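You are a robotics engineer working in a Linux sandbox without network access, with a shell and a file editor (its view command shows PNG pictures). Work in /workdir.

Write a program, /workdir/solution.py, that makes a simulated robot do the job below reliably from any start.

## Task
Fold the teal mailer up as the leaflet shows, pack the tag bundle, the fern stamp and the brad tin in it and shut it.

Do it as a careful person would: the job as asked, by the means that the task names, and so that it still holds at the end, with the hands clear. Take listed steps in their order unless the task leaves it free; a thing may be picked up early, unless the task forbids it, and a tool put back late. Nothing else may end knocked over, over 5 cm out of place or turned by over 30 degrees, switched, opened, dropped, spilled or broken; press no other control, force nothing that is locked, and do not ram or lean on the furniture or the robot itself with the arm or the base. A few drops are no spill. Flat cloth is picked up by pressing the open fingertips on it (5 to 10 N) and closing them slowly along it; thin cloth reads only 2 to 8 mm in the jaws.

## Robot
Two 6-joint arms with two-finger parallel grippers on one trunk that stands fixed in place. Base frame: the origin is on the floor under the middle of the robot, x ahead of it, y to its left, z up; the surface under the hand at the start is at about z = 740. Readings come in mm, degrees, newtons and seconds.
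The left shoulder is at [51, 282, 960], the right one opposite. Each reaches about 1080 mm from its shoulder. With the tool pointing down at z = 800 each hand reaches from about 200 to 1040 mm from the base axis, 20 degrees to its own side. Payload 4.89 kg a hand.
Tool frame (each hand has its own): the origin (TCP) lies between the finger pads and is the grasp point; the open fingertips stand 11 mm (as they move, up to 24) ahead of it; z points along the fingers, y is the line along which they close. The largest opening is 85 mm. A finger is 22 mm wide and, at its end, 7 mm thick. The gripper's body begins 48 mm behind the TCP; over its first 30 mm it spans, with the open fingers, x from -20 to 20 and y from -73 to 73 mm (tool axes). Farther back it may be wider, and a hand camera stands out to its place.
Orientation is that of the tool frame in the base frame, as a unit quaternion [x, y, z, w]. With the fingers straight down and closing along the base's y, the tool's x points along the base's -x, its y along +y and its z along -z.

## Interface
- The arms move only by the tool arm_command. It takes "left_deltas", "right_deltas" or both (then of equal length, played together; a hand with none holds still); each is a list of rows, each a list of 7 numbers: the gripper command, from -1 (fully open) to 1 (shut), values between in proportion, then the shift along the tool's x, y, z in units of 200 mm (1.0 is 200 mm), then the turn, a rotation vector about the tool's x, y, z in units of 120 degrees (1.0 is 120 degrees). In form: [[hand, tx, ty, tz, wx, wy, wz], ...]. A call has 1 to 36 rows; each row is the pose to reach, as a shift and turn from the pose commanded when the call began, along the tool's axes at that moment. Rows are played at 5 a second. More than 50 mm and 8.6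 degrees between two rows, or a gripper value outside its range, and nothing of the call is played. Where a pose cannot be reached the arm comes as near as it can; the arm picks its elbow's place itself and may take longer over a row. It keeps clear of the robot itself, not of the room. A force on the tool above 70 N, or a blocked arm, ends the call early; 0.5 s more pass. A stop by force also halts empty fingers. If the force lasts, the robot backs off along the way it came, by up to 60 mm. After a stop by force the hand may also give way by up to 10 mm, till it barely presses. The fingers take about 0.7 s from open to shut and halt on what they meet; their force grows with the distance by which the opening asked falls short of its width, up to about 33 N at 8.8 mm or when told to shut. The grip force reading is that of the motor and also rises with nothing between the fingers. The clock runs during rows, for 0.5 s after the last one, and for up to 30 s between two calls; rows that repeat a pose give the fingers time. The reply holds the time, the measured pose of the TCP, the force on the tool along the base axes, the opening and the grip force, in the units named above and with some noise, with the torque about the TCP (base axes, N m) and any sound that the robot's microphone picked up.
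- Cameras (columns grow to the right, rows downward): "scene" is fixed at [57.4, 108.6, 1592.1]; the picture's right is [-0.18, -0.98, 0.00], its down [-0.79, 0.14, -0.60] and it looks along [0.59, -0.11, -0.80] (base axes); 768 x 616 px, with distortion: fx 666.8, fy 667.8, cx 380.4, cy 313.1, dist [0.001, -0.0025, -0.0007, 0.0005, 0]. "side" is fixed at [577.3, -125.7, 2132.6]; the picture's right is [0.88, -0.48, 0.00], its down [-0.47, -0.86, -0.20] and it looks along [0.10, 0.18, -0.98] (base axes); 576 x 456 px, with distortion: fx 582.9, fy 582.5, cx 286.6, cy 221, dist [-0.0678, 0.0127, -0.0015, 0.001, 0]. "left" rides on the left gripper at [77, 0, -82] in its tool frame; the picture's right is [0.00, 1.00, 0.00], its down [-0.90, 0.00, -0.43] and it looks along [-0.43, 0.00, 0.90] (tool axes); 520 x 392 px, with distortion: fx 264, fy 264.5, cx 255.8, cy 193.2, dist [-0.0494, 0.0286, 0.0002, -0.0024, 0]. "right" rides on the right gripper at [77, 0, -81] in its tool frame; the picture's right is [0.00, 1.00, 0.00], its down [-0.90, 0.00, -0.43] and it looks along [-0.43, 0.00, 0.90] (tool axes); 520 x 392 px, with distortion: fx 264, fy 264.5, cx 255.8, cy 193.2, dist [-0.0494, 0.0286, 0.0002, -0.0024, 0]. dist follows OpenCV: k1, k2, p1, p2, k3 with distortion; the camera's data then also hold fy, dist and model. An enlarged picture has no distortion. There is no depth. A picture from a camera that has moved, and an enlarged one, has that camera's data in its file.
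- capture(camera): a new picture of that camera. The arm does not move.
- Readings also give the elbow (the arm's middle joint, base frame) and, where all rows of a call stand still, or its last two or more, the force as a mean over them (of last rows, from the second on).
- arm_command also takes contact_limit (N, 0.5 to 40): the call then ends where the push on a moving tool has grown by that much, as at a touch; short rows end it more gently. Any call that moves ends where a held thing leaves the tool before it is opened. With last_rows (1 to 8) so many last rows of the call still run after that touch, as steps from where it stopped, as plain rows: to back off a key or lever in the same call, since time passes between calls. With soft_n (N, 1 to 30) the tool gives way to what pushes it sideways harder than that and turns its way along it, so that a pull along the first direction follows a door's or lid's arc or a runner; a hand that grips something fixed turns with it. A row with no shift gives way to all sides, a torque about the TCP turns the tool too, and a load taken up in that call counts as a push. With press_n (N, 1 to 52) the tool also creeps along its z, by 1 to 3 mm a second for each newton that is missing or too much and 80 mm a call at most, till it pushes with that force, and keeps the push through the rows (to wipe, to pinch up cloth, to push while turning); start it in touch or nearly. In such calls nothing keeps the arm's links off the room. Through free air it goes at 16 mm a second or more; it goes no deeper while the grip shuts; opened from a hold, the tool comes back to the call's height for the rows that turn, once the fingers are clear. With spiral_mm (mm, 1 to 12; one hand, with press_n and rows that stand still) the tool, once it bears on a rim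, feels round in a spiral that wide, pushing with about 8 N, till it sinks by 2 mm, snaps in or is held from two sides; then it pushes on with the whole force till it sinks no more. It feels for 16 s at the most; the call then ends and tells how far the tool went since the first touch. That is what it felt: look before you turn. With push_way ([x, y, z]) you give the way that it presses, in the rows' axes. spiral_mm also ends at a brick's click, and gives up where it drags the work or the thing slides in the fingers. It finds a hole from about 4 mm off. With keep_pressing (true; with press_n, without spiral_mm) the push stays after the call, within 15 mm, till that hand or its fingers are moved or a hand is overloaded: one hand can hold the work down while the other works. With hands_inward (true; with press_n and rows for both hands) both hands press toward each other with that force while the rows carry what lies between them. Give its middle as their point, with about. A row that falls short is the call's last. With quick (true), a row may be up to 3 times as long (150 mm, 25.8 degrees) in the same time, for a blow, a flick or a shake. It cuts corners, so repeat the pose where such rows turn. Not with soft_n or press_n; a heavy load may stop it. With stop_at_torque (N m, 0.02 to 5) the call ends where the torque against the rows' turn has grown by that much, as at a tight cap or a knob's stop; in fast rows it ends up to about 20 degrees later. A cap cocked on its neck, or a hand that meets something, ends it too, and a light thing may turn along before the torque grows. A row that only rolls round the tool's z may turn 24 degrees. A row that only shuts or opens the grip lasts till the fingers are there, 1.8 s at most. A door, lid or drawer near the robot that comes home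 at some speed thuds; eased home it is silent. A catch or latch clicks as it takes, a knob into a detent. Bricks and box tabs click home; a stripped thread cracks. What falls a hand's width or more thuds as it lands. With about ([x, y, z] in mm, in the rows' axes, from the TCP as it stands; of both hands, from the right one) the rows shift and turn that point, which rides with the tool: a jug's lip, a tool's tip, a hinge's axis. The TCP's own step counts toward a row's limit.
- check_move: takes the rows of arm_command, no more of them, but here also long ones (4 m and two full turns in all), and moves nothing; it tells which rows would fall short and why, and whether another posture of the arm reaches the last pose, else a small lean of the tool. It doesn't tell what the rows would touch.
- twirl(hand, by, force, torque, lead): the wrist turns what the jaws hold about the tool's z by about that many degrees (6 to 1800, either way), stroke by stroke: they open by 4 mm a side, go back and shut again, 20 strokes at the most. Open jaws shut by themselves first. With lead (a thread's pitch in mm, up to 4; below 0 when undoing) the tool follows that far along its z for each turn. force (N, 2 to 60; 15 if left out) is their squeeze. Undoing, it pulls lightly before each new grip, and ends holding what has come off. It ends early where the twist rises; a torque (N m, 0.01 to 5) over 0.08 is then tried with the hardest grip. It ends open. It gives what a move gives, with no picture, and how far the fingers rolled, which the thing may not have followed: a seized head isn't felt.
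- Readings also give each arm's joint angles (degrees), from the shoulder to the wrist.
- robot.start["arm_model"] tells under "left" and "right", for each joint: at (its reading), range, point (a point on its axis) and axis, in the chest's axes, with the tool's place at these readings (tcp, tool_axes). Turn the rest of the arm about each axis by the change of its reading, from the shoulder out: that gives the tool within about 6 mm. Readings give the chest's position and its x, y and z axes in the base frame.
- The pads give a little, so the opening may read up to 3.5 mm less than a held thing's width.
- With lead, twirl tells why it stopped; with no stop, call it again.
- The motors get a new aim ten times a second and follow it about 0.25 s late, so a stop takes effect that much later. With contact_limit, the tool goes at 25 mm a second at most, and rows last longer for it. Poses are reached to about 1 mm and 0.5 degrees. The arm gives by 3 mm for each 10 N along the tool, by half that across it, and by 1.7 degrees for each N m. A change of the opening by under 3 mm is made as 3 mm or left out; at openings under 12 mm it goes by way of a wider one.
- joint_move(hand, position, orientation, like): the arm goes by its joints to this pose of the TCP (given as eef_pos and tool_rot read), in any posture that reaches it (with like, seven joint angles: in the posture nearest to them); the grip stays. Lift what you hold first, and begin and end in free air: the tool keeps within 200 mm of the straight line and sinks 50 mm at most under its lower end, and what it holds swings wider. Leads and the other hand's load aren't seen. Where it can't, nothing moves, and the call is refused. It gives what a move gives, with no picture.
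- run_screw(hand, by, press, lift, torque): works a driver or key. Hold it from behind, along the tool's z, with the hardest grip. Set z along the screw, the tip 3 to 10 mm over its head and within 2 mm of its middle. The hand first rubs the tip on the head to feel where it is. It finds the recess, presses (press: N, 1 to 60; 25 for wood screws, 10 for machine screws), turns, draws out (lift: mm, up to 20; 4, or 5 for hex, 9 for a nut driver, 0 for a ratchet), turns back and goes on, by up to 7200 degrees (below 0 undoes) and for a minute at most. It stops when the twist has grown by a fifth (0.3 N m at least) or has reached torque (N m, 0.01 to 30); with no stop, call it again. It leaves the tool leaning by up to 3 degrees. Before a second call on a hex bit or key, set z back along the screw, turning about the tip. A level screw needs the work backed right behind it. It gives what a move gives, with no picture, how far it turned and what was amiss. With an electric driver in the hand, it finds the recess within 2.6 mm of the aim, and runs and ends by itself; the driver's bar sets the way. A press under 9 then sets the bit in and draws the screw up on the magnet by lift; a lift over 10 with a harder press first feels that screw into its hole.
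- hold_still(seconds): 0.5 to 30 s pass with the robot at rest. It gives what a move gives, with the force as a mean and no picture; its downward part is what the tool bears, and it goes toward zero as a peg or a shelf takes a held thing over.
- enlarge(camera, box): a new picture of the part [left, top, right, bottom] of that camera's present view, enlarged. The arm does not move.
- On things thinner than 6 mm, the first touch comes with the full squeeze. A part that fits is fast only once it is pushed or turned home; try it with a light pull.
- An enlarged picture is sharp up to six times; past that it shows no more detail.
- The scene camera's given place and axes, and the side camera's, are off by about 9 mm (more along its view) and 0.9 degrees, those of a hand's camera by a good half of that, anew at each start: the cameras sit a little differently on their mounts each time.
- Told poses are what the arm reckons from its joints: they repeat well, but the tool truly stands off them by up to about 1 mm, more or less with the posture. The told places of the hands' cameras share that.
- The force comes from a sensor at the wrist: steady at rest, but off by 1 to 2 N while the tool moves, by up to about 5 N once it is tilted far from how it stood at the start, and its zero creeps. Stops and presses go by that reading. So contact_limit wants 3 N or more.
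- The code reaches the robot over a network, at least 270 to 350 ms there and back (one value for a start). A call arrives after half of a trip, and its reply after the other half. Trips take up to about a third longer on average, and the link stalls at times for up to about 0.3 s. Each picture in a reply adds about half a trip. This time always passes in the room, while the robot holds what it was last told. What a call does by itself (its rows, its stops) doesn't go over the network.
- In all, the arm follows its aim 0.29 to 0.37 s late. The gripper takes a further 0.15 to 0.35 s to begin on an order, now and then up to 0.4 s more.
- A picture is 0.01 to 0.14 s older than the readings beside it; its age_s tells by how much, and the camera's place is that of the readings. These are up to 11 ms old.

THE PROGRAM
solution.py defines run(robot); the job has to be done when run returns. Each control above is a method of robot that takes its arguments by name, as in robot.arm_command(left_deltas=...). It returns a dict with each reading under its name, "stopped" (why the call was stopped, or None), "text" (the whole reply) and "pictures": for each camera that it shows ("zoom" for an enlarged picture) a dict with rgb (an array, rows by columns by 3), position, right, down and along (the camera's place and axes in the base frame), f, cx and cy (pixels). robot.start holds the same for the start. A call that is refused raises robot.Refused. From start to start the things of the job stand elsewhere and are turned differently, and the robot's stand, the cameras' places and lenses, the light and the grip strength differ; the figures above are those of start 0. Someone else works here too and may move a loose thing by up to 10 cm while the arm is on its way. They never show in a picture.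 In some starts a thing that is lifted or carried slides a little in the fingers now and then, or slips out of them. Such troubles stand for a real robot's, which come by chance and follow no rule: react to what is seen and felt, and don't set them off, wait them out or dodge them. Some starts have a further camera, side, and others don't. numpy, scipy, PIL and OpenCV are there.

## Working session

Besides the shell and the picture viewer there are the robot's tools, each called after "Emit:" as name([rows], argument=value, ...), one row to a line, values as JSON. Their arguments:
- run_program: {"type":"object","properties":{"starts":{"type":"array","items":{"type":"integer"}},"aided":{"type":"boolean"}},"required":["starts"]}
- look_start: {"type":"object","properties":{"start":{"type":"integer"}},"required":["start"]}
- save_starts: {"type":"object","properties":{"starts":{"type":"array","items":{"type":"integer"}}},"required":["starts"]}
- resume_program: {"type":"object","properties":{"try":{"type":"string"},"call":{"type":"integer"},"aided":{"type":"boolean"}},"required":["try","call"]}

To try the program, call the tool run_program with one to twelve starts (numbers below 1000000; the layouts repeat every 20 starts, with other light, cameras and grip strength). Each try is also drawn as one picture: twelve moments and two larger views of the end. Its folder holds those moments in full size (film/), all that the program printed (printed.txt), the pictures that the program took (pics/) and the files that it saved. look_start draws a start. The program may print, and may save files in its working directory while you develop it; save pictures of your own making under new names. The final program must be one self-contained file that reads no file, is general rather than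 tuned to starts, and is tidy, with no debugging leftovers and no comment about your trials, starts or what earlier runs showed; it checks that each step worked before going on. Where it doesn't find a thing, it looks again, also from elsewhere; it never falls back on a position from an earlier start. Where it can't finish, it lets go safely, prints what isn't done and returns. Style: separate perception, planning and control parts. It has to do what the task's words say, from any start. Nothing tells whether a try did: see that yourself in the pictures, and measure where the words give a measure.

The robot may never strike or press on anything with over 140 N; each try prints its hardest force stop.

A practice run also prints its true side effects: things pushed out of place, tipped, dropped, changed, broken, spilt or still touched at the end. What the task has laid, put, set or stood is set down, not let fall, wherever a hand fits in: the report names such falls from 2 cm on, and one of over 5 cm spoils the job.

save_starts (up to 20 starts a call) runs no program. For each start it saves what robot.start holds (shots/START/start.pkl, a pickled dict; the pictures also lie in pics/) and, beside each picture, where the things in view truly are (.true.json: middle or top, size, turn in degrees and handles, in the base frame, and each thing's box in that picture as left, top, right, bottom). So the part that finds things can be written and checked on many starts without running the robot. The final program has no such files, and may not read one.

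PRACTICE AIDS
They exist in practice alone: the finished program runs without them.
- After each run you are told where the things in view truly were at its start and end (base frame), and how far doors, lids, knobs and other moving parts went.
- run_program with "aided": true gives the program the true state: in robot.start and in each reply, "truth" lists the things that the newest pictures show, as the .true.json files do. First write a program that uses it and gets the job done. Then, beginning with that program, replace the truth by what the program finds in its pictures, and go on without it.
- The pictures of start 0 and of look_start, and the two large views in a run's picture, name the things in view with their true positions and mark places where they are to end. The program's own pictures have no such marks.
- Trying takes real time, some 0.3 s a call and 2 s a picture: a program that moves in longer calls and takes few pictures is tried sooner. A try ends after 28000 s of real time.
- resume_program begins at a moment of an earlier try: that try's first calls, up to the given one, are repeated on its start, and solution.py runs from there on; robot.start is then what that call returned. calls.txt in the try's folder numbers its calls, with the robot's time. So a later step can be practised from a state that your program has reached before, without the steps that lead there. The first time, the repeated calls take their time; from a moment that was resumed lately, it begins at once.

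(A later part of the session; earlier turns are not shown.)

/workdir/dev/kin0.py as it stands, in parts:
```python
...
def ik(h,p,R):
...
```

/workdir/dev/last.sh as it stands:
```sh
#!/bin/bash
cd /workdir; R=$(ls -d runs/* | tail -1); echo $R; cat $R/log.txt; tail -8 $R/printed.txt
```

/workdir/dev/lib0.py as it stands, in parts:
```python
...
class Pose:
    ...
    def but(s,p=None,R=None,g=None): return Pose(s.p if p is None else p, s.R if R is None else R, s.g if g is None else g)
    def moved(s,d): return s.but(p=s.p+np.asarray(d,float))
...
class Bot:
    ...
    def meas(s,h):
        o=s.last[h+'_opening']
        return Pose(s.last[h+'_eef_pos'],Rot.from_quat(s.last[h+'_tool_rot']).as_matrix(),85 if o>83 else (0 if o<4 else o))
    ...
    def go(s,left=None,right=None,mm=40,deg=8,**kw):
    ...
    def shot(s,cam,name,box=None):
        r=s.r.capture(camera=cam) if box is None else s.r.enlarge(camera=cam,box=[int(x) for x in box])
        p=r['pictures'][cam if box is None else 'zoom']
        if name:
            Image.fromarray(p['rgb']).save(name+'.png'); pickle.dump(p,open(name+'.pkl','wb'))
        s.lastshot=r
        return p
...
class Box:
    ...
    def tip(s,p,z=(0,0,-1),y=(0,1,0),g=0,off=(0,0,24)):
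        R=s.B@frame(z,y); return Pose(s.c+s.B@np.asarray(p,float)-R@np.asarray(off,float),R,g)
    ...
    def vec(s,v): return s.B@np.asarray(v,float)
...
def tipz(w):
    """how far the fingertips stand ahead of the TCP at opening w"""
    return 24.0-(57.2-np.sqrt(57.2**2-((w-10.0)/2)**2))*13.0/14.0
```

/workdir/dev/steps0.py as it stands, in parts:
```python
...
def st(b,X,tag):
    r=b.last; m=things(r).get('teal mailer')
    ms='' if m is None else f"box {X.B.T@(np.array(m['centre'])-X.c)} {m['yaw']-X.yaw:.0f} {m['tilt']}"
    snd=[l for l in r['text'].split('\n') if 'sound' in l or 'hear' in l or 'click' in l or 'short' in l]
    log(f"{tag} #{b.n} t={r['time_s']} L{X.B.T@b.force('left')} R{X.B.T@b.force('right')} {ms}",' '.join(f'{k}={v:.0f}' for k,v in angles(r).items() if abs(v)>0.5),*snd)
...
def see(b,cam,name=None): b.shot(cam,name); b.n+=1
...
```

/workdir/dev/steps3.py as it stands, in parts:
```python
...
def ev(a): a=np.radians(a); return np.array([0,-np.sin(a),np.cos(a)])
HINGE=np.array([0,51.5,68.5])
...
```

```bash
cd /workdir/dev; cat >> steps3.py <<'EOF'
def vpose(X,sg,ph,ta,u=0,d=42,a=45,lift=0):
    T=HINGE+[u,0,0]+99.8*ev(ph); n=ph+ta-90
    B=T+d*ev(ph+ta)+1.5*ev(n); A=T-a*ev(ph)+1.5*ev(ph-90)
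    w=np.linalg.norm(A-B); lam=np.degrees(np.arctan2((A-B)[2],(A-B)[1]))
    if lam<-20: lam=-20; w=72
    B=B+ev(n)*(lift+7*max(0,np.sin(np.radians(lam-n))))
    return X.tip(B,-ev(lam),sg*ev(lam+90),w,(0,sg*w/2,tipz(w)))
def apose(X,sg,ph,a,lam,w=85,u=0,lift=0):
    A=HINGE+[u,0,0]+(99.8-a)*ev(ph)+(1.5+lift)*ev(ph-90)
    return X.tip(A,-ev(lam),sg*ev(lam+90),w,(0,-sg*w/2,tipz(w)))
EOF
cat > e25.py <<'EOF'
def run(robot):
    b=Bot(robot,{'left':0}); X=Box((589,137.3),-43.6); h='right'
    P=lambda ph,ta,lift=0:vpose(X,1,ph,ta,15,lift=lift)
    c=b.cmd[h]; b.go(right=[c.moved([0,0,30]).but(g=72)]); b.go(right=[P(4,35,30).moved(X.vec([0,-60,40])),P(4,35,30).moved([0,0,30]),P(4,35,25),P(4,35,8)]); see(b,h); st(b,X,'above')
    for ph,ta in ((4,35),(20,48),(28,62),(35,75),(38,90),(42,105),(45,115),(52,116),(60,115)):
        b.go(right=[P(ph,ta)]*2,mm=6,deg=4); st(b,X,f'{ph},{ta} o={b.last["right_opening"]}')
        if ta==105: b.shot('scene','c')
    b.shot('scene','d'); b.shot(h,'e')
    Q=lambda ph,a,lam,w=85,lift=0:apose(X,1,ph,a,lam,w,15,lift)
    for ph,a,lam,w in ((61,45,15,60),(62,45,10,75),(64,45,5,85),(70,40,0,85),(78,35,0,85),(84,30,0,85),(88,25,0,85),(90,25,0,85),(92,25,0,85)):
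        b.go(right=[Q(ph,a,lam,w)]*2,mm=5); st(b,X,f'lid {ph}')
    b.go(right=[Q(90,25,0,85,40)],mm=5); st(b,X,'off'); b.last=b.r.hold_still(seconds=10); st(b,X,'later'); b.shot('scene','g')
EOF
./mk.sh lib0.py kin0.py model0.py steps0.py steps1.py steps2.py steps3.py e25.py
```

```text
(no output)
```

Emit:
resume_program(try="037_start13", call=331, aided=true)

```text
start 13: the program ran to its end; ended at 823 s after 27 calls; force stops 0; side effects: swap box flap is still touched; swap box left side is still touched; swap box left roll is still touched; picture: runs/039_start13/film.png
truly, at the start (base frame, mm): teal mailer middle [580.0, 102.0, 741.0], turned -42.0 degrees; tag bundle middle [836.0, -73.0, 748.0], turned -153.0 degrees; teal mailer inside top [583.0, 105.0, 743.0], turned -42.0 degrees; fern stamp middle [654.0, -94.0, 748.0], turned 26.0 degrees; brad tin middle [746.0, -175.0, 748.0], turned 73.0 degrees; teal mailer left outer wall middle [489.0, 183.0, 741.0], turned to -0.0 degrees (shut 90.0, open 0.0); teal mailer left back ear middle [556.0, 236.0, 741.0], turned to 0.0 degrees (shut 90.0, open 0.0); teal mailer left wall top middle [462.0, 208.0, 741.0], turned to -0.0 degrees (shut 90.0, open 0.0); teal mailer back wall middle [637.0, 165.0, 741.0], turned to -0.0 degrees (shut 90.0, open 0.0); teal mailer left front ear middle [444.0, 112.0, 741.0], turned to -0.0 degrees (shut 90.0, open 0.0); teal mailer left inner wall middle [435.0, 232.0, 741.0], turned to -0.0 degrees (shut 90.0, open 0.0); teal mailer right front ear middle [604.0, -32.0, 741.0], turned to -0.0 degrees (shut 90.0, open 0.0); teal mailer front wall middle [524.0, 39.0, 741.0], turned to 0.0 degrees (shut 90.0, open 0.0); teal mailer left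 lid wing middle [617.0, 295.0, 741.0], turned to 0.0 degrees (shut 90.0, open 0.0); teal mailer right inner wall middle [725.0, -28.0, 741.0], turned to -0.0 degrees (shut 90.0, open 0.0); teal mailer lid middle [693.0, 227.0, 741.0], turned to -0.0 degrees (shut 90.0, open 0.0)
truly, at the end (base frame, mm): teal mailer middle [590.0, 137.0, 741.0], turned -44.0 degrees; tag bundle middle [836.0, -73.0, 748.0], turned -153.0 degrees; teal mailer inside top [592.0, 139.0, 743.0], turned -44.0 degrees; fern stamp middle [654.0, -94.0, 748.0], turned 26.0 degrees; brad tin middle [746.0, -175.0, 748.0], turned 73.0 degrees; teal mailer left wall top middle [528.0, 195.0, 808.0], turned to 90.6 degrees (shut 90.0, open 0.0); teal mailer left lid wing middle [536.0, 193.0, 838.0], turned to 88.2 degrees (shut 90.0, open 0.0); teal mailer left front ear middle [508.0, 174.0, 774.0], turned to 89.5 degrees (shut 90.0, open 0.0); teal mailer left outer wall middle [525.0, 198.0, 775.0], turned to 89.6 degrees (shut 90.0, open 0.0); teal mailer left inner wall middle [531.0, 193.0, 776.0], turned to 88.8 degrees (shut 90.0, open 0.0); teal mailer tuck flap middle [569.0, 114.0, 897.0], turned to 54.1 degrees (shut 90.0, open 0.0); teal mailer lid middle [607.0, 154.0, 851.0], turned to 29.6 degrees (shut 90.0, open 0.0); teal mailer front wall middle [554.0, 99.0, 775.0], turned to 89.6 degrees (shut 90.0, open 0.0); teal mailer back wall middle [625.0, 173.0, 775.0], turned to 91.1 degrees (shut 90.0, open 0.0); teal mailer right lid wing middle [647.0, 87.0, 839.0], turned to 94.1 degrees (shut 90.0, open 0.0); teal mailer right wall top middle [651.0, 78.0, 809.0], turned to 86.0 degrees (shut 90.0, open 0.0)
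truly, parts that move: teal mailer left outer wall turns from 90 (shut) to 0 (open) degrees: -0 at the start, -0 to 89.7 on the way, 89.6 at the end; teal mailer left back ear turns from 90 (shut) to 0 (open) degrees: 0 at the start, 0 to 0 on the way, 0 at the end; teal mailer left wall top turns from 90 (shut) to 0 (open) degrees: -0 at the start, -0 to 90.6 on the way, 90.6 at the end; teal mailer back wall turns from 90 (shut) to 0 (open) degrees: -0 at the start, -0 to 91.1 on the way, 91.1 at the end; teal mailer left front ear turns from 90 (shut) to 0 (open) degrees: -0 at the start, -0 to 89.5 on the way, 89.5 at the end; teal mailer left inner wall turns from 90 (shut) to 0 (open) degrees: -0 at the start, -0 to 88.8 on the way, 88.8 at the end; teal mailer right front ear turns from 90 (shut) to 0 (open) degrees: -0 at the start, -0 to -0 on the way, -0 at the end; teal mailer front wall turns from 90 (shut) to 0 (open) degrees: 0 at the start, 0 to 89.6 on the way, 89.6 at the end
```

```bash
cd /workdir; dev/last.sh | cut -c1-220
```

```text
runs/039_start13
above #3 t=775.1 L[-0.4 -0.2 15.1] R[0.9 1.1 1.7] box [ 0.2 -0.2  2. ] -0 0 F=90 B=90 lid=4 tuck=35 eLF=89 oL=90 tL=91 tR=86 iL=89 wL=85 wR=94 right hand out of reach, approached as far as the arm can: row 9 (row 9: join
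4,35 o=71.6 #4 t=777.2 L[-0.1  0.1 15.3] R[0.6 1.1 1.7] box [ 0.2 -0.2  1. ] -0 0 F=90 B=90 lid=4 tuck=35 eLF=90 oL=90 tL=91 tR=86 iL=89 wL=85 wR=94
20,48 o=71.6 #5 t=780.2 L[-0.3  0.4 14.9] R[0.5 1.1 1.3] box [ 0.2 -0.2  1. ] -0 0 F=90 B=90 lid=6 tuck=37 eLF=90 oL=90 tL=91 tR=86 iL=89 wL=85 wR=94
28,62 o=72.1 #6 t=782.3 L[-0.3  0.2 14.8] R[0.3 1.8 2.7] box [ 0.2 -0.2  1. ] -0 0 F=90 B=90 lid=10 tuck=56 eLF=90 oL=90 tL=91 tR=86 iL=89 wL=85 wR=94
35,75 o=72.4 #7 t=784.3 L[-0.6  0.3 14.6] R[1.2 0.7 4.1] box [ 0.2 -0.2  1. ] -0 0 F=90 B=91 lid=14 tuck=72 eLF=90 oL=90 tL=91 tR=86 iL=89 wL=85 wR=94
38,90 o=64.8 #8 t=786.0 L[-0.1  0.7 14.1] R[ 0.8 -0.5  3.8] box [ 0.2 -0.2  1. ] -0 0 F=90 B=91 lid=15 tuck=72 eLF=90 oL=90 tL=91 tR=86 iL=89 wL=85 wR=94
42,105 o=56.4 #9 t=787.8 L[-0.3  0.6 14.5] R[ 0.3 -0.7  3.9] box [ 0.2 -0.2  1. ] -0 0 F=90 B=91 lid=16 tuck=75 eLF=90 oL=90 tL=91 tR=86 iL=89 wL=85 wR=94
45,115 o=49.1 #10 t=790.1 L[-0.4  0.  14.6] R[ 0.2 -2.1  4.2] box [ 0.2 -0.2  1. ] -0 0 F=90 B=91 lid=15 tuck=78 eLF=90 oL=90 tL=91 tR=86 iL=89 wL=85 wR=94
52,116 o=49.1 #11 t=791.7 L[-0.6  0.2 14.8] R[-0.3 -1.3  3.3] box [ 0.2 -0.2  1. ] -0 0 F=90 B=91 lid=18 tuck=79 eLF=90 oL=90 tL=91 tR=86 iL=89 wL=85 wR=94
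60,115 o=49.7 #12 t=793.5 L[-0.6  0.3 14.8] R[-1.2 -1.7  3.5] box [ 0.2 -0.2  1. ] -0 0 F=90 B=91 lid=21 tuck=81 eLF=90 oL=90 tL=91 tR=86 iL=89 wL=85 wR=94
lid 61 #13 t=796.5 L[ 0.1  0.1 14.7] R[ 0.7 -1.6  3.5] box [ 0.2 -0.2  1. ] -0 0 F=90 B=91 lid=22 tuck=82 eLF=90 oL=90 tL=91 tR=86 iL=89 wL=85 wR=94
lid 62 #14 t=798.0 L[-0.5  0.2 14.6] R[-0.4 -0.8  3.3] box [ 0.2 -0.2  1. ] -0 0 F=90 B=91 lid=22 tuck=82 eLF=90 oL=90 tL=91 tR=86 iL=89 wL=85 wR=94
lid 64 #15 t=799.8 L[-0.7  0.3 14.6] R[ 0.1 -0.7  3.6] box [0.9 0.5 1. ] -0 0 F=90 B=91 lid=23 tuck=83 eLF=90 oL=90 tL=91 tR=86 iL=89 wL=85 wR=94
lid 70 #16 t=801.4 L[-0.4  0.4 14.9] R[1.3 0.3 3. ] box [0.9 0.5 1. ] -0 0 F=90 B=91 lid=27 tuck=80 eLF=90 oL=90 tL=91 tR=86 iL=89 wL=86 wR=94
lid 78 #17 t=803.1 L[-0.4  0.3 14.4] R[ 0.1 -0.1  3.6] box [0.9 0.5 1. ] -0 0 F=90 B=91 lid=32 tuck=80 eLF=90 oL=90 tL=91 tR=86 iL=89 wL=87 wR=94
lid 84 #18 t=804.7 L[ 0.1  0.2 14.6] R[-0.4 -1.   3.5] box [0.9 0.5 1. ] -0 0 F=90 B=91 lid=37 tuck=77 eLF=90 oL=90 tL=91 tR=86 iL=89 wL=88 wR=94
lid 88 #19 t=806.3 L[-0.3  0.2 14.4] R[-0.2  0.1  3.1] box [0.9 0.5 1. ] -0 0 F=90 B=91 lid=41 tuck=74 eLF=90 oL=90 tL=91 tR=86 iL=89 wL=88 wR=94
lid 90 #20 t=807.7 L[-0.1  0.1 14.7] R[ 1.1 -1.   3.7] box [0.9 0.5 1. ] -0 0 F=90 B=91 lid=42 tuck=75 eLF=90 oL=90 tL=91 tR=86 iL=89 wL=88 wR=94
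lid 92 #21 t=809.0 L[-0.5  0.2 14.7] R[ 1.1 -1.4  3.4] box [0.9 0.5 1. ] -0 0 F=90 B=91 lid=43 tuck=77 eLF=90 oL=90 tL=91 tR=86 iL=89 wL=88 wR=94
off #22 t=811.8 L[-0.2  0.6 14.4] R[0.4 0.1 1.1] box [0.9 0.5 1. ] -0 0 F=90 B=91 lid=30 tuck=54 eLF=90 oL=90 tL=91 tR=86 iL=89 wL=88 wR=94
later #22 t=822.6 L[-0.3  0.4 14.6] R[ 0.3 -0.2  1.1] box [0.9 0.5 1. ] -0 0 F=90 B=91 lid=30 tuck=54 eLF=90 oL=90 tL=91 tR=86 iL=89 wL=88 wR=94
```

```bash
cd /workdir; grep above runs/039_start13/log.txt | cut -c150-900; grep -c . runs/039_start13/printed.txt; cd tmp;  cat > t1.py <<'EOF'
src=''.join(open('/workdir/dev/'+f).read() for f in 'lib0.py kin0.py model0.py steps0.py steps1.py steps2.py steps3.py'.split())
exec(src)
X=Box((589,137.3),-43.6)
P=lambda ph,ta,lift=0:vpose(X,1,ph,ta,15,lift=lift)
for q in [P(4,35,30).moved(X.vec([0,-60,40])),P(4,35,30).moved([0,0,30]),P(4,35,25),P(4,35,8),P(4,35),P(20,48),P(28,62),P(35,75)]:
    print(ik('right',q.p,q.R),ik('left',q.p,q.R))
EOF
python3 t1.py
```

```text
hand out of reach, approached as far as the arm can: row 9 (row 9: joint 3 at its end (1 is at the shoulder); short by 33.0 mm and 3.0 degrees)
0
None [  7.4  22.1  82.7  92.7  74.  142.1]
None [  3.3  26.1  78.2  91.   74.9 137.9]
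None [  3.5  27.1  81.7  95.6  74.8 138.2]
None [  4.4  26.8  83.9  97.7  74.6 139.1]
None [  4.9  26.7  84.9  98.7  74.5 139.5]
[ 36.6  61.5  25.5  67.3  93.3 -99.2] [  7.9  25.7  90.5 104.2  73.9 142.6]
[ 36.4  57.2  36.9  74.4  93.4 -99.4] [  9.1  26.3  93.2 107.9  73.6 143.8]
[ 36.3  54.9  44.3  80.5  93.3 -99.6] [ 10.1  27.1  95.4 111.7  74.3 145. ]
```

```bash
cd /workdir/dev; cat >> steps3.py <<'EOF'
def vpose(X,sg,ph,ta,u=0,d=42,a=45,lift=0):
    T=HINGE+[u,0,0]+99.8*ev(ph); n=ph+ta-90
    B=T+d*ev(ph+ta)+1.5*ev(n); A=T-a*ev(ph)+1.5*ev(ph-90)
    w=np.linalg.norm(A-B); lam=np.degrees(np.arctan2((A-B)[2],(A-B)[1]))
    if lam<0:
        lam=0; a=(T[2]-B[2])/np.cos(np.radians(ph))
        w=(T-a*ev(ph)+1.5*ev(ph-90)-B)[1] if a>5 else 70
    B=B+ev(n)*(lift+7*max(0,np.sin(np.radians(lam-n))))
    return X.tip(B,-ev(lam),sg*ev(lam+90),w,(0,sg*w/2,tipz(w)))
EOF
sed -i 's/P(4,35,30).moved(X.vec(\[0,-60,40\])),P(4,35,30).moved(\[0,0,30\]),P(4,35,25)/P(4,35,20).moved(X.vec([0,-90,25])),P(4,35,20).moved([0,0,10])/' e25.py
./mk.sh lib0.py kin0.py model0.py steps0.py steps1.py steps2.py steps3.py e25.py; cd ../tmp; sed -i 's/P(4,35,30).moved(X.vec(\[0,-60,40\])),P(4,35,30).moved(\[0,0,30\]),P(4,35,25)/P(4,35,20).moved(X.vec([0,-90,25])),P(4,35,20).moved([0,0,10])/' t1.py; python3 t1.py
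```

```text
[  35.1   36.6   62.3   98.9   90.  -101.3] [ 17.3  17.   91.7 108.7  90.  153.7]
[  36.3   53.1   35.3   88.4   90.  -100.1] [  9.9  21.2  88.2 109.4  90.  146.3]
[  36.2   51.1   41.6   92.7   90.  -100.2] [ 10.6  21.6  90.4 112.   90.  147. ]
[  36.1   49.9   44.5   94.4   90.  -100.3] [ 11.1  21.6  91.2 112.8  90.  147.5]
[  35.5   43.1   60.2  103.3   90.  -100.9] [ 14.6  21.2  95.6 116.7  90.  151. ]
[  35.3   41.5   66.6  108.1   90.  -101.1] [ 16.1  22.1  98.1 120.2  90.  152.5]
[  35.    39.8   72.1  111.9   90.  -101.4] [ 17.7  22.8 100.  122.7  90.  154.1]
```

Emit:
resume_program(try="037_start13", call=331, aided=true)

```text
start 13: the program ran to its end; ended at 824 s after 27 calls; force stops 0; side effects: swap box lid is still touched; swap box left side is still touched; swap box left roll is still touched; picture: runs/040_start13/film.png
truly, at the start (base frame, mm): teal mailer middle [580.0, 102.0, 741.0], turned -42.0 degrees; tag bundle middle [836.0, -73.0, 748.0], turned -153.0 degrees; teal mailer inside top [583.0, 105.0, 743.0], turned -42.0 degrees; fern stamp middle [654.0, -94.0, 748.0], turned 26.0 degrees; brad tin middle [746.0, -175.0, 748.0], turned 73.0 degrees; teal mailer left outer wall middle [489.0, 183.0, 741.0], turned to -0.0 degrees (shut 90.0, open 0.0); teal mailer left back ear middle [556.0, 236.0, 741.0], turned to 0.0 degrees (shut 90.0, open 0.0); teal mailer left wall top middle [462.0, 208.0, 741.0], turned to -0.0 degrees (shut 90.0, open 0.0); teal mailer back wall middle [637.0, 165.0, 741.0], turned to -0.0 degrees (shut 90.0, open 0.0); teal mailer left front ear middle [444.0, 112.0, 741.0], turned to -0.0 degrees (shut 90.0, open 0.0); teal mailer left inner wall middle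 [435.0, 232.0, 741.0], turned to -0.0 degrees (shut 90.0, open 0.0); teal mailer right front ear middle [604.0, -32.0, 741.0], turned to -0.0 degrees (shut 90.0, open 0.0); teal mailer front wall middle [524.0, 39.0, 741.0], turned to 0.0 degrees (shut 90.0, open 0.0); teal mailer left lid wing middle [617.0, 295.0, 741.0], turned to 0.0 degrees (shut 90.0, open 0.0); teal mailer right inner wall middle [725.0, -28.0, 741.0], turned to -0.0 degrees (shut 90.0, open 0.0); teal mailer lid middle [693.0, 227.0, 741.0], turned to -0.0 degrees (shut 90.0, open 0.0)
truly, at the end (base frame, mm): teal mailer middle [586.0, 129.0, 742.0], turned -48.0 degrees; tag bundle middle [836.0, -73.0, 748.0], turned -153.0 degrees; teal mailer inside top [589.0, 132.0, 743.0], turned -48.0 degrees; fern stamp middle [654.0, -94.0, 748.0], turned 26.0 degrees; brad tin middle [746.0, -175.0, 748.0], turned 73.0 degrees; teal mailer tuck flap middle [540.0, 89.0, 852.0], turned to 54.9 degrees (shut 90.0, open 0.0); teal mailer left lid wing middle [531.0, 184.0, 815.0], turned to 89.0 degrees (shut 90.0, open 0.0); teal mailer left wall top middle [529.0, 193.0, 808.0], turned to 90.6 degrees (shut 90.0, open 0.0); teal mailer left front ear middle [508.0, 174.0, 773.0], turned to 89.5 degrees (shut 90.0, open 0.0); teal mailer left outer wall middle [527.0, 196.0, 775.0], turned to 89.6 degrees (shut 90.0, open 0.0); teal mailer lid middle [592.0, 135.0, 836.0], turned to 55.9 degrees (shut 90.0, open 0.0); teal mailer front wall middle [547.0, 95.0, 775.0], turned to 90.5 degrees (shut 90.0, open 0.0); teal mailer right lid wing middle [632.0, 70.0, 815.0], turned to 94.1 degrees (shut 90.0, open 0.0); teal mailer right wall top middle [642.0, 66.0, 809.0], turned to 86.0 degrees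 (shut 90.0, open 0.0); teal mailer right front ear middle [621.0, 47.0, 773.0], turned to 89.5 degrees (shut 90.0, open 0.0); teal mailer right inner wall middle [640.0, 69.0, 776.0], turned to 93.3 degrees (shut 90.0, open 0.0)
truly, parts that move: teal mailer left outer wall turns from 90 (shut) to 0 (open) degrees: -0 at the start, -0 to 89.6 on the way, 89.6 at the end; teal mailer left back ear turns from 90 (shut) to 0 (open) degrees: 0 at the start, 0 to 0 on the way, 0 at the end; teal mailer left wall top turns from 90 (shut) to 0 (open) degrees: -0 at the start, -0 to 90.6 on the way, 90.6 at the end; teal mailer back wall turns from 90 (shut) to 0 (open) degrees: -0 at the start, -0 to 91.1 on the way, 91.1 at the end; teal mailer left front ear turns from 90 (shut) to 0 (open) degrees: -0 at the start, -0 to 89.5 on the way, 89.5 at the end; teal mailer left inner wall turns from 90 (shut) to 0 (open) degrees: -0 at the start, -0 to 88.8 on the way, 88.8 at the end; teal mailer right front ear turns from 90 (shut) to 0 (open) degrees: -0 at the start, -0 to 89.5 on the way, 89.5 at the end; teal mailer front wall turns from 90 (shut) to 0 (open) degrees: 0 at the start, 0 to 90.5 on the way, 90.5 at the end
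```

```bash
cd /workdir; dev/last.sh | cut -c1-220
```

```text
runs/040_start13
above #3 t=775.4 L[-0.5  0.7 15.1] R[ 0.2 -0.2  1.4] box [ 0.2 -0.2  1. ] -0 0 F=90 B=90 lid=4 tuck=35 eLF=90 oL=90 tL=91 tR=86 iL=89 wL=85 wR=94
4,35 o=71.6 #4 t=777.4 L[-0.3  0.4 15. ] R[0.1 0.3 1.2] box [ 0.2 -0.2  1. ] -0 0 F=90 B=90 lid=5 tuck=35 eLF=89 oL=90 tL=91 tR=86 iR=93 wL=85 wR=94
20,48 o=71.6 #5 t=780.4 L[-0.6  0.2 14.4] R[0.3 1.  2.2] box [ 0.2 -0.2  1. ] -0 0 F=90 B=91 lid=17 tuck=50 eLF=90 oL=90 tL=91 tR=86 iR=93 wL=85 wR=94
28,62 o=72.1 #6 t=782.5 L[-0.5  0.2 14.9] R[0.9 0.6 3.2] box [ 0.2 -0.2  1. ] -0 0 F=90 B=91 lid=25 tuck=63 eLF=90 oL=90 tL=91 tR=86 iR=93 wL=85 wR=94
35,75 o=50.8 #7 t=785.3 L[-0.7  0.6 14.8] R[ 0.6 -0.7  3.2] box [ 0.2 -0.2  1. ] -0 0 F=90 B=91 lid=33 tuck=74 eLF=90 oL=90 tL=91 tR=86 iR=93 wL=87 wR=94
38,90 o=55.1 #8 t=787.1 L[-0.4  0.9 14.8] R[ 0.2 -2.2  3.9] box [ 0.2 -0.2  1. ] -0 0 F=90 B=91 lid=36 tuck=88 eLF=90 oL=90 tL=91 tR=86 iR=93 wL=88 wR=94
42,105 o=55.1 #9 t=788.9 L[-0.3  0.8 14.7] R[-0.1 -2.4  4.4] box [ 0.2 -0.2  1. ] -0 0 F=90 B=91 lid=39 tuck=104 eLF=90 oL=90 tL=91 tR=86 iR=93 wL=88 wR=94
45,115 o=49.7 #10 t=791.2 L[-0.8  0.7 14.6] R[ 0.9 -2.9  3.7] box [ 0.2 -0.2  1. ] -0 0 F=90 B=91 lid=42 tuck=114 eLF=90 oL=90 tL=91 tR=86 iR=93 wL=88 wR=94
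52,116 o=49.7 #11 t=792.7 L[-0.6  0.6 14.6] R[ 0.9 -2.1  3.1] box [ 0.2 -0.2  1. ] -0 0 F=90 lid=47 tuck=115 eLF=90 eRF=90 oL=90 tL=91 tR=86 iR=93 wL=88 wR=94
60,115 o=50.5 #12 t=794.5 L[-0.8  1.1 14.7] R[ 0.9 -1.5  3.8] box [0.9 0.5 1. ] -0 0 F=90 lid=55 tuck=115 eLF=90 eRF=90 oL=90 tL=91 tR=86 iR=93 wL=88 wR=94
lid 61 #13 t=797.4 L[-0.4  0.6 14.6] R[-1.   1.2  2.2] box [ 0.2 -0.2  1. ] -0 0 F=89 lid=56 tuck=97 eLF=90 oL=90 tL=91 tR=86 iL=89 iR=93 wL=88 wR=94
lid 62 #14 t=799.0 L[-0.7  0.4 14.3] R[1.9 1.5 2.9] box [ 0.9 -0.9  1. ] -0 0 F=89 lid=57 tuck=80 eLF=90 eRF=89 oL=90 tL=91 tR=86 iL=89 wL=88 wR=94
lid 64 #15 t=800.5 L[-0.2  0.6 14.4] R[0.2 2.  3.3] box [ 0.9 -0.9  1. ] -0 0 F=90 lid=58 tuck=67 eLF=90 eRF=89 oL=90 tL=91 tR=86 iL=89 wL=88 wR=94
lid 70 #16 t=802.1 L[ 0.6  0.1 14.3] R[2.1 0.7 3.8] box [ 2.2 -3.8  1. ] -2 0 F=90 lid=63 tuck=67 eLF=90 eRF=89 oL=90 tL=91 tR=86 iL=89 wL=89 wR=94
lid 78 #17 t=803.9 L[ 0.4  0.1 14.2] R[0.3 2.  2.9] box [ 2.9 -5.9  1. ] -4 0 F=90 lid=72 tuck=66 eLF=89 eRF=89 oL=90 tL=91 tR=86 iL=89 wL=89 wR=94
lid 84 #18 t=805.4 L[ 0.4  0.3 14.1] R[0.5 1.  3.4] box [ 2.9 -7.4  1. ] -4 0 F=90 lid=79 tuck=66 eLF=89 eRF=89 oL=90 tL=91 tR=86 iL=89 wL=89 wR=94
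lid 88 #19 t=807.0 L[ 0.   0.1 14.1] R[1.  1.7 4.3] box [ 2.9 -7.4  1. ] -4 0 F=90 lid=83 tuck=62 eLF=90 eRF=90 oL=90 tL=91 tR=86 iL=89 wL=89 wR=94
lid 90 #20 t=808.4 L[ 0.2  0.4 14. ] R[0.8 0.8 6.5] box [ 2.9 -7.4  1. ] -4 0 F=90 lid=85 tuck=58 eLF=90 eRF=90 oL=90 tL=91 tR=86 iL=89 wL=89 wR=94
lid 92 #21 t=809.7 L[ 0.8  1.  15.6] R[-0.7  1.4  8.6] box [ 2.9 -7.4  1. ] -4 0 F=90 lid=85 tuck=55 eLF=90 eRF=90 oL=90 tL=91 tR=86 iL=89 wL=89 wR=94
off #22 t=812.5 L[-0.1  0.6 15.5] R[ 0.3 -0.6  0.7] box [ 3.6 -8.1  2. ] -4 0 F=90 lid=56 tuck=55 eLF=90 eRF=90 oL=90 tL=91 tR=86 iL=89 wL=89 wR=94
later #22 t=823.4 L[ 0.2  0.7 15.5] R[ 0.3 -0.7  0.7] box [ 3.6 -8.1  2. ] -4 0 F=90 lid=56 tuck=55 eLF=90 eRF=90 oL=90 tL=91 tR=86 iL=89 wL=89 wR=94
```

```bash
cd /workdir; grep -h "zt=" runs/02[5-9]*/log.txt runs/03[0-3]*/log.txt | cut -c1-200 | tail -12
```

```text
zt=-0.3 in65.0[24.2  2.9] 4:65.0[22.8 -5.4] 9:66.0[ 0.1 -1.2]
zt=-0.9 in45.0[3.9 2.7] in43.3[7.1 2.8] 4:43.3[ 7.4 -0.3] 9:43.1[ 9.  -0.4] 16:43.4[ 7.8 -0.3] 24:43.2[7.9 1. ] 33:43.1[7.1 1.6] 42:42.7[7.  3.2]
zt=0.1 in45.0[4.4 0.9] in43.6[9. 2.] 4:43.6[ 8.1 -1.3] 9:43.6[ 8.3 -0.9] 16:43.6[ 6.8 -0.6] 24:43.0[9.4 1. ] 33:43.4[7.9 1.3] 42:43.2[6.5 2.7]
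zt=-0.5 in67.7[7.1 0.9] 4:67.7[ 6.9 -0.5] 9:68.4[ 4.3 -0.7] 16:68.3[ 5.9 -0.1] 24:68.3[5.6 0.6] 33:68.3[5.5 0.9] 42:68.3[3.8 1.1]
zt=-0.2 in65.0[3.5 0.6] in63.2[6.6 1.2] 4:63.2[ 5.5 -1.7] 9:62.3[ 6.5 -2.2] 16:61.7[ 8.2 -1.9] 24:61.5[ 9.7 -1.2] 33:61.6[ 6.9 -0.4]
zt=-0.8 in45.0[5.4 0.9] in44.0[6.8 1.1] 4:44.0[ 6.7 -0.6] 9:43.5[ 8.3 -0.1] 16:43.6[8.  0.1] 24:43.5[7.5 1.1] 33:43.2[6.9 1.9] 42:42.8[7.5 4.1]
zt=-0.2 in45.0[5.3 2.7] in43.9[7.5 2.9] 4:43.9[ 6.  -0.7] 9:43.2[7.6 0.2] 16:43.1[8.7 0.1] 24:43.2[8.8 1.6] 33:43.4[6.9 1.4] 42:43.0[8.4 4. ]
zt=-0.5 in67.7[ 8.2 -0.1] 4:67.7[ 6.5 -0.8] 9:68.3[ 6.4 -0.5] 16:68.9[ 4.8 -0.2] 24:68.9[5.4 0. ] 33:68.9[5.2 0.4] 42:68.9[4.2 0.5]
zt=-0.7 in67.7[ 8.  12.8] 4:67.7[6.  2.2] 9:68.2[ 4.8 -1.1] 16:68.2[ 6.2 -0.5] 24:68.2[6.2 0.3] 33:68.2[7.9 2. ] 42:68.2[10.4  4.9]
```

View /workdir/runs/040_start13/d.png

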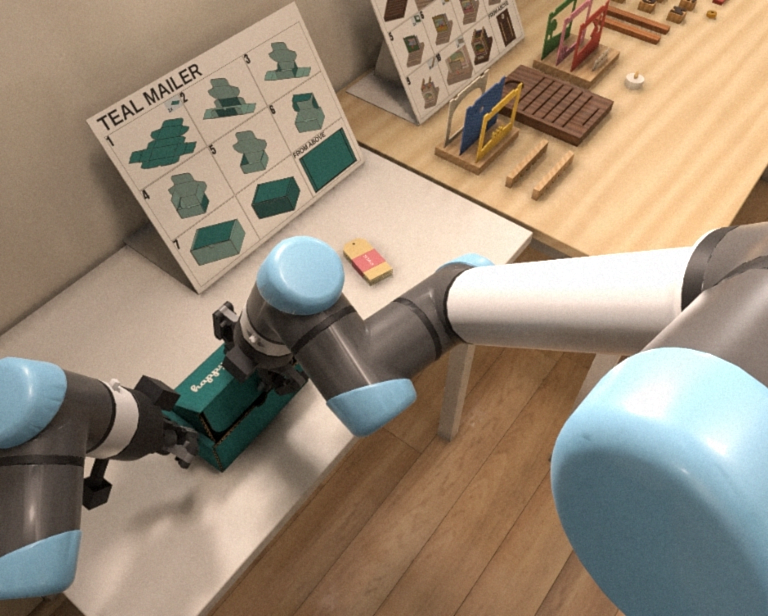

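```bash
cd /workdir/dev; cat > e25.py <<'EOF'
def run(robot):
    b=Bot(robot,{'left':0}); X=Box((589,137.3),-43.6); h='right'
    P=lambda ph,ta,lift=0:vpose(X,1,ph,ta,15,d=37-max(0,ph-45)*.25,lift=lift)
    c=b.cmd[h]; b.go(right=[c.moved([0,0,30]).but(g=72)]); b.go(right=[P(4,35,20).moved(X.vec([0,-90,25])),P(4,35,20).moved([0,0,10]),P(4,35,8)]); see(b,h); st(b,X,'above')
    for ph,ta in ((4,35),(20,48),(28,62),(35,75),(38,90),(42,105),(47,115),(54,116),(61,115),(67,112)):
        b.go(right=[P(ph,ta)]*2,mm=6,deg=4); st(b,X,f'{ph},{ta} o={b.last["right_opening"]} {b.cmd[h].g:.1f} {X.B.T@(b.meas(h).p-b.cmd[h].p)}')
    b.shot('scene','d'); b.shot(h,'e')
    Q=lambda ph,a,lam,w=85,lift=0:apose(X,1,ph,a,lam,w,15,lift)
    for ph,a,lam,w in ((68,45,15,58),(69,45,10,72),(70,45,5,85),(74,40,0,85),(80,35,0,85),(85,30,0,85),(89,25,0,85),(92,25,0,85),(94,25,0,85)):
        b.go(right=[Q(ph,a,lam,w)]*2,mm=5); st(b,X,f'lid {ph} {X.B.T@(b.meas(h).p-b.cmd[h].p)}')
    b.go(right=[Q(90,25,0,85,40)],mm=5); st(b,X,'off'); b.last=b.r.hold_still(seconds=10); st(b,X,'later'); b.shot('scene','g')
EOF
./mk.sh lib0.py kin0.py model0.py steps0.py steps1.py steps2.py steps3.py e25.py
```

```text
(no output)
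```

Emit:
resume_program(try="037_start13", call=331, aided=true)

```text
start 13: the program ran to its end; ended at 826 s after 27 calls; force stops 0; side effects: swap box left side is still touched; swap box left roll is still touched; picture: runs/041_start13/film.png
truly, at the start (base frame, mm): teal mailer middle [580.0, 102.0, 741.0], turned -42.0 degrees; tag bundle middle [836.0, -73.0, 748.0], turned -153.0 degrees; teal mailer inside top [583.0, 105.0, 743.0], turned -42.0 degrees; fern stamp middle [654.0, -94.0, 748.0], turned 26.0 degrees; brad tin middle [746.0, -175.0, 748.0], turned 73.0 degrees; teal mailer left outer wall middle [489.0, 183.0, 741.0], turned to -0.0 degrees (shut 90.0, open 0.0); teal mailer left back ear middle [556.0, 236.0, 741.0], turned to 0.0 degrees (shut 90.0, open 0.0); teal mailer left wall top middle [462.0, 208.0, 741.0], turned to -0.0 degrees (shut 90.0, open 0.0); teal mailer back wall middle [637.0, 165.0, 741.0], turned to -0.0 degrees (shut 90.0, open 0.0); teal mailer left front ear middle [444.0, 112.0, 741.0], turned to -0.0 degrees (shut 90.0, open 0.0); teal mailer left inner wall middle [435.0, 232.0, 741.0], turned to -0.0 degrees (shut 90.0, open 0.0); teal mailer right front ear middle [604.0, -32.0, 741.0], turned to -0.0 degrees (shut 90.0, open 0.0); teal mailer front wall middle [524.0, 39.0, 741.0], turned to 0.0 degrees (shut 90.0, open 0.0); teal mailer left lid wing middle [617.0, 295.0, 741.0], turned to 0.0 degrees (shut 90.0, open 0.0); teal mailer right inner wall middle [725.0, -28.0, 741.0], turned to -0.0 degrees (shut 90.0, open 0.0); teal mailer lid middle [693.0, 227.0, 741.0], turned to -0.0 degrees (shut 90.0, open 0.0)
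truly, at the end (base frame, mm): teal mailer middle [587.0, 131.0, 742.0], turned -47.0 degrees; tag bundle middle [836.0, -73.0, 748.0], turned -153.0 degrees; teal mailer inside top [590.0, 134.0, 743.0], turned -47.0 degrees; fern stamp middle [654.0, -94.0, 748.0], turned 26.0 degrees; brad tin middle [746.0, -175.0, 748.0], turned 73.0 degrees; teal mailer left wall top middle [529.0, 194.0, 808.0], turned to 90.6 degrees (shut 90.0, open 0.0); teal mailer left front ear middle [508.0, 174.0, 774.0], turned to 89.5 degrees (shut 90.0, open 0.0); teal mailer left lid wing middle [536.0, 189.0, 782.0], turned to 89.1 degrees (shut 90.0, open 0.0); teal mailer left outer wall middle [527.0, 196.0, 775.0], turned to 89.6 degrees (shut 90.0, open 0.0); teal mailer left inner wall middle [531.0, 191.0, 776.0], turned to 88.8 degrees (shut 90.0, open 0.0); teal mailer lid middle [587.0, 131.0, 806.0], turned to 91.5 degrees (shut 90.0, open 0.0); teal mailer front wall middle [549.0, 96.0, 775.0], turned to 89.3 degrees (shut 90.0, open 0.0); teal mailer tuck flap middle [551.0, 98.0, 774.0], turned to 88.1 degrees (shut 90.0, open 0.0); teal mailer right wall top middle [645.0, 68.0, 809.0], turned to 85.9 degrees (shut 90.0, open 0.0); teal mailer right front ear middle [623.0, 49.0, 774.0], turned to 89.4 degrees (shut 90.0, open 0.0); teal mailer right lid wing middle [639.0, 77.0, 782.0], turned to 94.1 degrees (shut 90.0, open 0.0)
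truly, parts that move: teal mailer left outer wall turns from 90 (shut) to 0 (open) degrees: -0 at the start, -0 to 89.7 on the way, 89.6 at the end; teal mailer left back ear turns from 90 (shut) to 0 (open) degrees: 0 at the start, 0 to 0 on the way, 0 at the end; teal mailer left wall top turns from 90 (shut) to 0 (open) degrees: -0 at the start, -0 to 90.6 on the way, 90.6 at the end; teal mailer back wall turns from 90 (shut) to 0 (open) degrees: -0 at the start, -0 to 91.1 on the way, 91.1 at the end; teal mailer left front ear turns from 90 (shut) to 0 (open) degrees: -0 at the start, -0 to 89.5 on the way, 89.5 at the end; teal mailer left inner wall turns from 90 (shut) to 0 (open) degrees: -0 at the start, -0 to 88.8 on the way, 88.8 at the end; teal mailer right front ear turns from 90 (shut) to 0 (open) degrees: -0 at the start, -0 to 89.5 on the way, 89.4 at the end; teal mailer front wall turns from 90 (shut) to 0 (open) degrees: 0 at the start, 0 to 89.5 on the way, 89.3 at the end
```

```bash
cd /workdir; dev/last.sh | sed 's/eLF=.. //;s/oL=.. tL=.. tR=.. //' | cut -c1-220
```

```text
runs/041_start13
above #3 t=775.4 L[-0.4  0.2 15.1] R[ 0.3 -0.1  1.4] box [ 0.2 -0.2  2. ] -0 0 F=90 B=90 lid=4 tuck=35 iL=89 wL=85 wR=94
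4,35 o=71.6 70.0 [-0.1  0.1  0.9] #4 t=777.4 L[-0.3  0.5 14.8] R[0.3 0.4 1.2] box [ 0.2 -0.2  1. ] -0 0 F=90 B=90 lid=4 tuck=35 iR=93 wL=85 wR=94
20,48 o=71.6 70.0 [0.5 0.  1.1] #5 t=780.2 L[-1.3  0.7 14.9] R[0.8 0.9 2.1] box [ 0.2 -0.2  2. ] -0 0 F=90 B=91 lid=17 tuck=49 iR=93 wL=85 wR=94
28,62 o=72.1 70.0 [0.5 0.1 2.1] #6 t=782.3 L[-0.7  0.7 14.5] R[-0.6  1.1  3.6] box [ 0.2 -0.2  1. ] -0 0 F=90 B=91 lid=25 tuck=62 iR=93 wL=85 wR=94
STOP stopped in row 6 (right hand): the held thing left the tool; the commanded pose is now the measured one
35,75 o=44.8 44.4 [0. 0. 0.] #7 t=785.0 L[-0.7  0.6 14.4] R[ 0.2 -0.5  4.2] box [ 0.2 -0.2  1. ] -0 0 F=90 B=91 lid=33 tuck=74 iR=93 wL=87 wR=94
38,90 o=49.1 48.1 [ 0.7 -0.3  1.1] #8 t=786.8 L[-0.6  0.5 14.5] R[ 1.4 -1.9  4.7] box [ 0.2 -0.2  1. ] -0 0 F=90 B=91 lid=36 tuck=88 iR=93 wL=88 wR=94
42,105 o=49.1 49.7 [ 0.5 -0.3  1.2] #9 t=788.5 L[-0.9  1.1 14.6] R[ 1.4 -2.1  4.8] box [ 0.2 -0.2  1. ] -0 0 F=90 B=91 lid=39 tuck=104 iR=93 wL=88 wR=94
STOP stopped in row 3 (right hand): the held thing left the tool; the commanded pose is now the measured one
47,115 o=46.7 46.9 [0. 0. 0.] #10 t=790.4 L[-0.7  0.7 15.1] R[ 0.2 -2.4  3.9] box [ 0.2 -0.2  1. ] -0 0 F=90 B=91 lid=43 tuck=113 iR=93 wL=88 wR=94
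54,116 o=45.6 45.6 [-0.2  0.8  0.3] #11 t=792.5 L[-0.6  0.9 14.9] R[ 0.7 -0.4  4.4] box [ 0.2 -0.2  1. ] -0 0 F=90 B=91 lid=50 tuck=118 iR=93 wL=88 wR=94
61,115 o=47.2 45.6 [-0.1  0.4  0.3] #12 t=794.1 L[-0.5  1.  14.6] R[-0.9 -1.8  6.1] box [0.9 0.5 1. ] -0 0 F=90 lid=56 tuck=115 eRF=90 iR=93 wL=88 wR=94
67,112 o=47.5 46.6 [-0.2  0.7  1. ] #13 t=795.7 L[-1.   1.2 14.5] R[-0.9 -2.   6. ] box [0.9 0.5 1. ] -0 0 F=90 lid=62 tuck=114 eRF=90 iR=93 wL=89 wR=94
lid 68 [-0.3  0.2 -1.3] #14 t=799.0 L[-0.8  0.7 14.5] R[-0.7  0.7  3.1] box [ 0.9 -0.9  1. ] -0 0 F=89 lid=66 tuck=106 eRF=89 iL=89 wL=89 wR=94
lid 69 [-0.1  0.8 -0.3] #15 t=800.5 L[-0.5  0.7 14.2] R[ 0.6 -0.2  3.5] box [ 0.9 -0.9  1. ] -0 0 F=89 lid=65 tuck=106 eRF=89 iL=89 wL=89 wR=94
lid 70 [ 0.1  0.5 -0.1] #16 t=802.1 L[-0.6  0.4 14.1] R[0.  2.  4.2] box [ 1.6 -1.7  1. ] -0 0 F=89 lid=66 tuck=106 eRF=89 iL=89 wL=89 wR=94
lid 74 [-0.2  1.  -0.3] #17 t=803.7 L[ 0.1  0.2 14.4] R[1.5 1.2 3. ] box [ 2.9 -4.5  1. ] -2 0 F=89 lid=69 tuck=105 eRF=89 iL=89 wL=89 wR=94
lid 80 [-0.7  1.9 -0.7] #18 t=805.2 L[ 0.1  0.8 13.8] R[-0.2  2.2  3.3] box [ 2.2 -5.2  1. ] -3 0 F=89 lid=77 tuck=101 eRF=89 iL=89 wL=89 wR=94
lid 85 [-0.3  0.7 -0.9] #19 t=806.8 L[-0.2  0.4 14. ] R[0.7 0.1 3.2] box [ 2.9 -5.9  1. ] -3 0 F=89 lid=83 tuck=96 eRF=89 iL=89 wL=89 wR=94
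lid 89 [-0.2  0.8 -0.7] #20 t=808.4 L[-0.2  0.8 15.6] R[1.  1.8 3.9] box [ 2.9 -5.9  1. ] -3 0 F=89 lid=87 tuck=92 eRF=89 iL=89 wL=89 wR=94
lid 92 [-0.2  0.7 -1. ] #21 t=809.7 L[ 0.2  0.9 15.1] R[ 0.7 -0.3  3. ] box [ 2.9 -5.9  1. ] -3 0 F=89 lid=92 tuck=88 eRF=89 iL=89 wL=89 wR=94
lid 94 [-0.1  1.2  0.6] #22 t=811.1 L[ 0.1  0.6 15.2] R[0.8 0.5 5.8] box [ 2.9 -5.9  1. ] -3 0 F=89 lid=92 tuck=88 eRF=89 iL=89 wL=89 wR=94
off #23 t=814.0 L[-0.5  0.6 14.9] R[ 0.6 -0.4  0.3] box [ 2.9 -5.9  2. ] -3 0 F=89 lid=92 tuck=88 eRF=89 iL=89 wL=89 wR=94
later #23 t=824.9 L[-0.6  0.9 15.5] R[ 0.7 -0.2  0.6] box [ 2.9 -5.9  2. ] -3 0 F=89 lid=92 tuck=88 eRF=89 iL=89 wL=89 wR=94
```

```bash
cd /workdir; grep -c -i "click" runs/041_start13/log.txt; grep -i -o "heard.*" runs/041_start13/log.txt; python3 -c "
from PIL import Image
im=Image.open('runs/041_start13/g.png').crop((100,280,400,520)).resize((900,720),Image.LANCZOS); im.save('tmp/g.png')"; cat shots/13/pics/000_scene.true.json | head -c 2500
```

```text
0
{"time_s": 0.0, "things": [{"name": "teal mailer", "centre": [580.0, 102.0, 741.0], "size": [176.0, 103.0, 3.0], "yaw": -42.0, "tilt": 0, "foot_top_z": [740.0, 743.0], "box": [193, 348, 332, 476]}, {"name": "tag bundle", "centre": [836.0, -73.0, 748.0], "size": [90.0, 44.0, 16.0], "yaw": -153.0, "tilt": 0, "foot_top_z": [740.0, 756.0], "box": [343, 238, 393, 286]}, {"name": "teal mailer inside", "top": [583.0, 105.0, 743.0], "size": [132.0, 76.0], "yaw": -42.0}, {"name": "fern stamp", "centre": [654.0, -94.0, 748.0], "size": [46.0, 32.0, 17.0], "yaw": 26.0, "tilt": 0, "foot_top_z": [740.0, 757.0], "box": [377, 331, 411, 365]}, {"name": "brad tin", "centre": [746.0, -175.0, 748.0], "size": [44.0, 44.0, 16.0], "yaw": 73.0, "tilt": 0, "foot_top_z": [740.0, 756.0], "box": [422, 282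, 451, 310]}, {"name": "teal mailer left outer wall", "centre": [489.0, 183.0, 741.0], "moves": "turns", "axis": [0.67, 0.74, 0.0], "pivot": [514.0, 161.0, 741.0], "now": -0.0, "shut_open": [90.0, 0.0], "box": [157, 436, 251, 518]}, {"name": "teal mailer left back ear", "centre": [556.0, 236.0, 741.0], "handles": [[541.0, 244.0, 741.0]], "moves": "turns", "axis": [0.67, 0.74, 0.0], "pivot": [574.0, 223.0, 741.0], "now": 0.0, "shut_open": [90.0, 0.0], "box": [144, 410, 193, 458]}, {"name": "teal mailer left wall top", "centre": [462.0, 208.0, 741.0], "moves": "turns", "axis": [0.67, 0.74, 0.0], "pivot": [465.0, 206.0, 741.0], "now": -0.0, "shut_open": [90.0, 0.0], "box": [156, 475, 214, 520]}, {"name": "teal mailer back wall", "centre": [637.0, 165.0, 741.0], "moves": "turns", "axis": [0.74, -0.67, 0.0], "pivot": [615.0, 140.0, 741.0], "now": -0.0, "shut_open": [90.0, 0.0], "box": [160, 329, 275, 434]}, {"name": "teal mailer left front ear", "centre": [444.0, 112.0, 741.0], "handles": [[434.0, 126.0, 741.0]], "moves": "turns", "axis": [0.67, 0.74, 0.0], "pivot": [460.0, 95.0, 741.0], "now": -0.0, "shut_open": [90.0, 0.0], "box": [233, 475, 291, 524]}, {"name": "teal mailer left inner wall", "centre": [435.0, 232.0, 741.0], "handles": [[416.0, 249.0, 741.0]], "moves": "turns", "axis": [0.67, 0.74, 0.0], "pivot": [459.0, 210.0, 741.0], "now": -0.0, "shut_open": [90.0, 0.0], "box": [120, 478, 211, 562]}, {"name": "teal mailer right front ear", "centre": [604.0, -32.0, 741.0], "handles": [[619.0, -40.0, 741.0]], "moves": "turns", "axis": [-0.67, -0.74, 0.0], "pivot": [586.0, -19.0, 741.0], "now": -0.0, "shut_open": [90.0, 0.0], "box": [332, 363, 376, 406]}, {"name": "teal mailer front wal
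```

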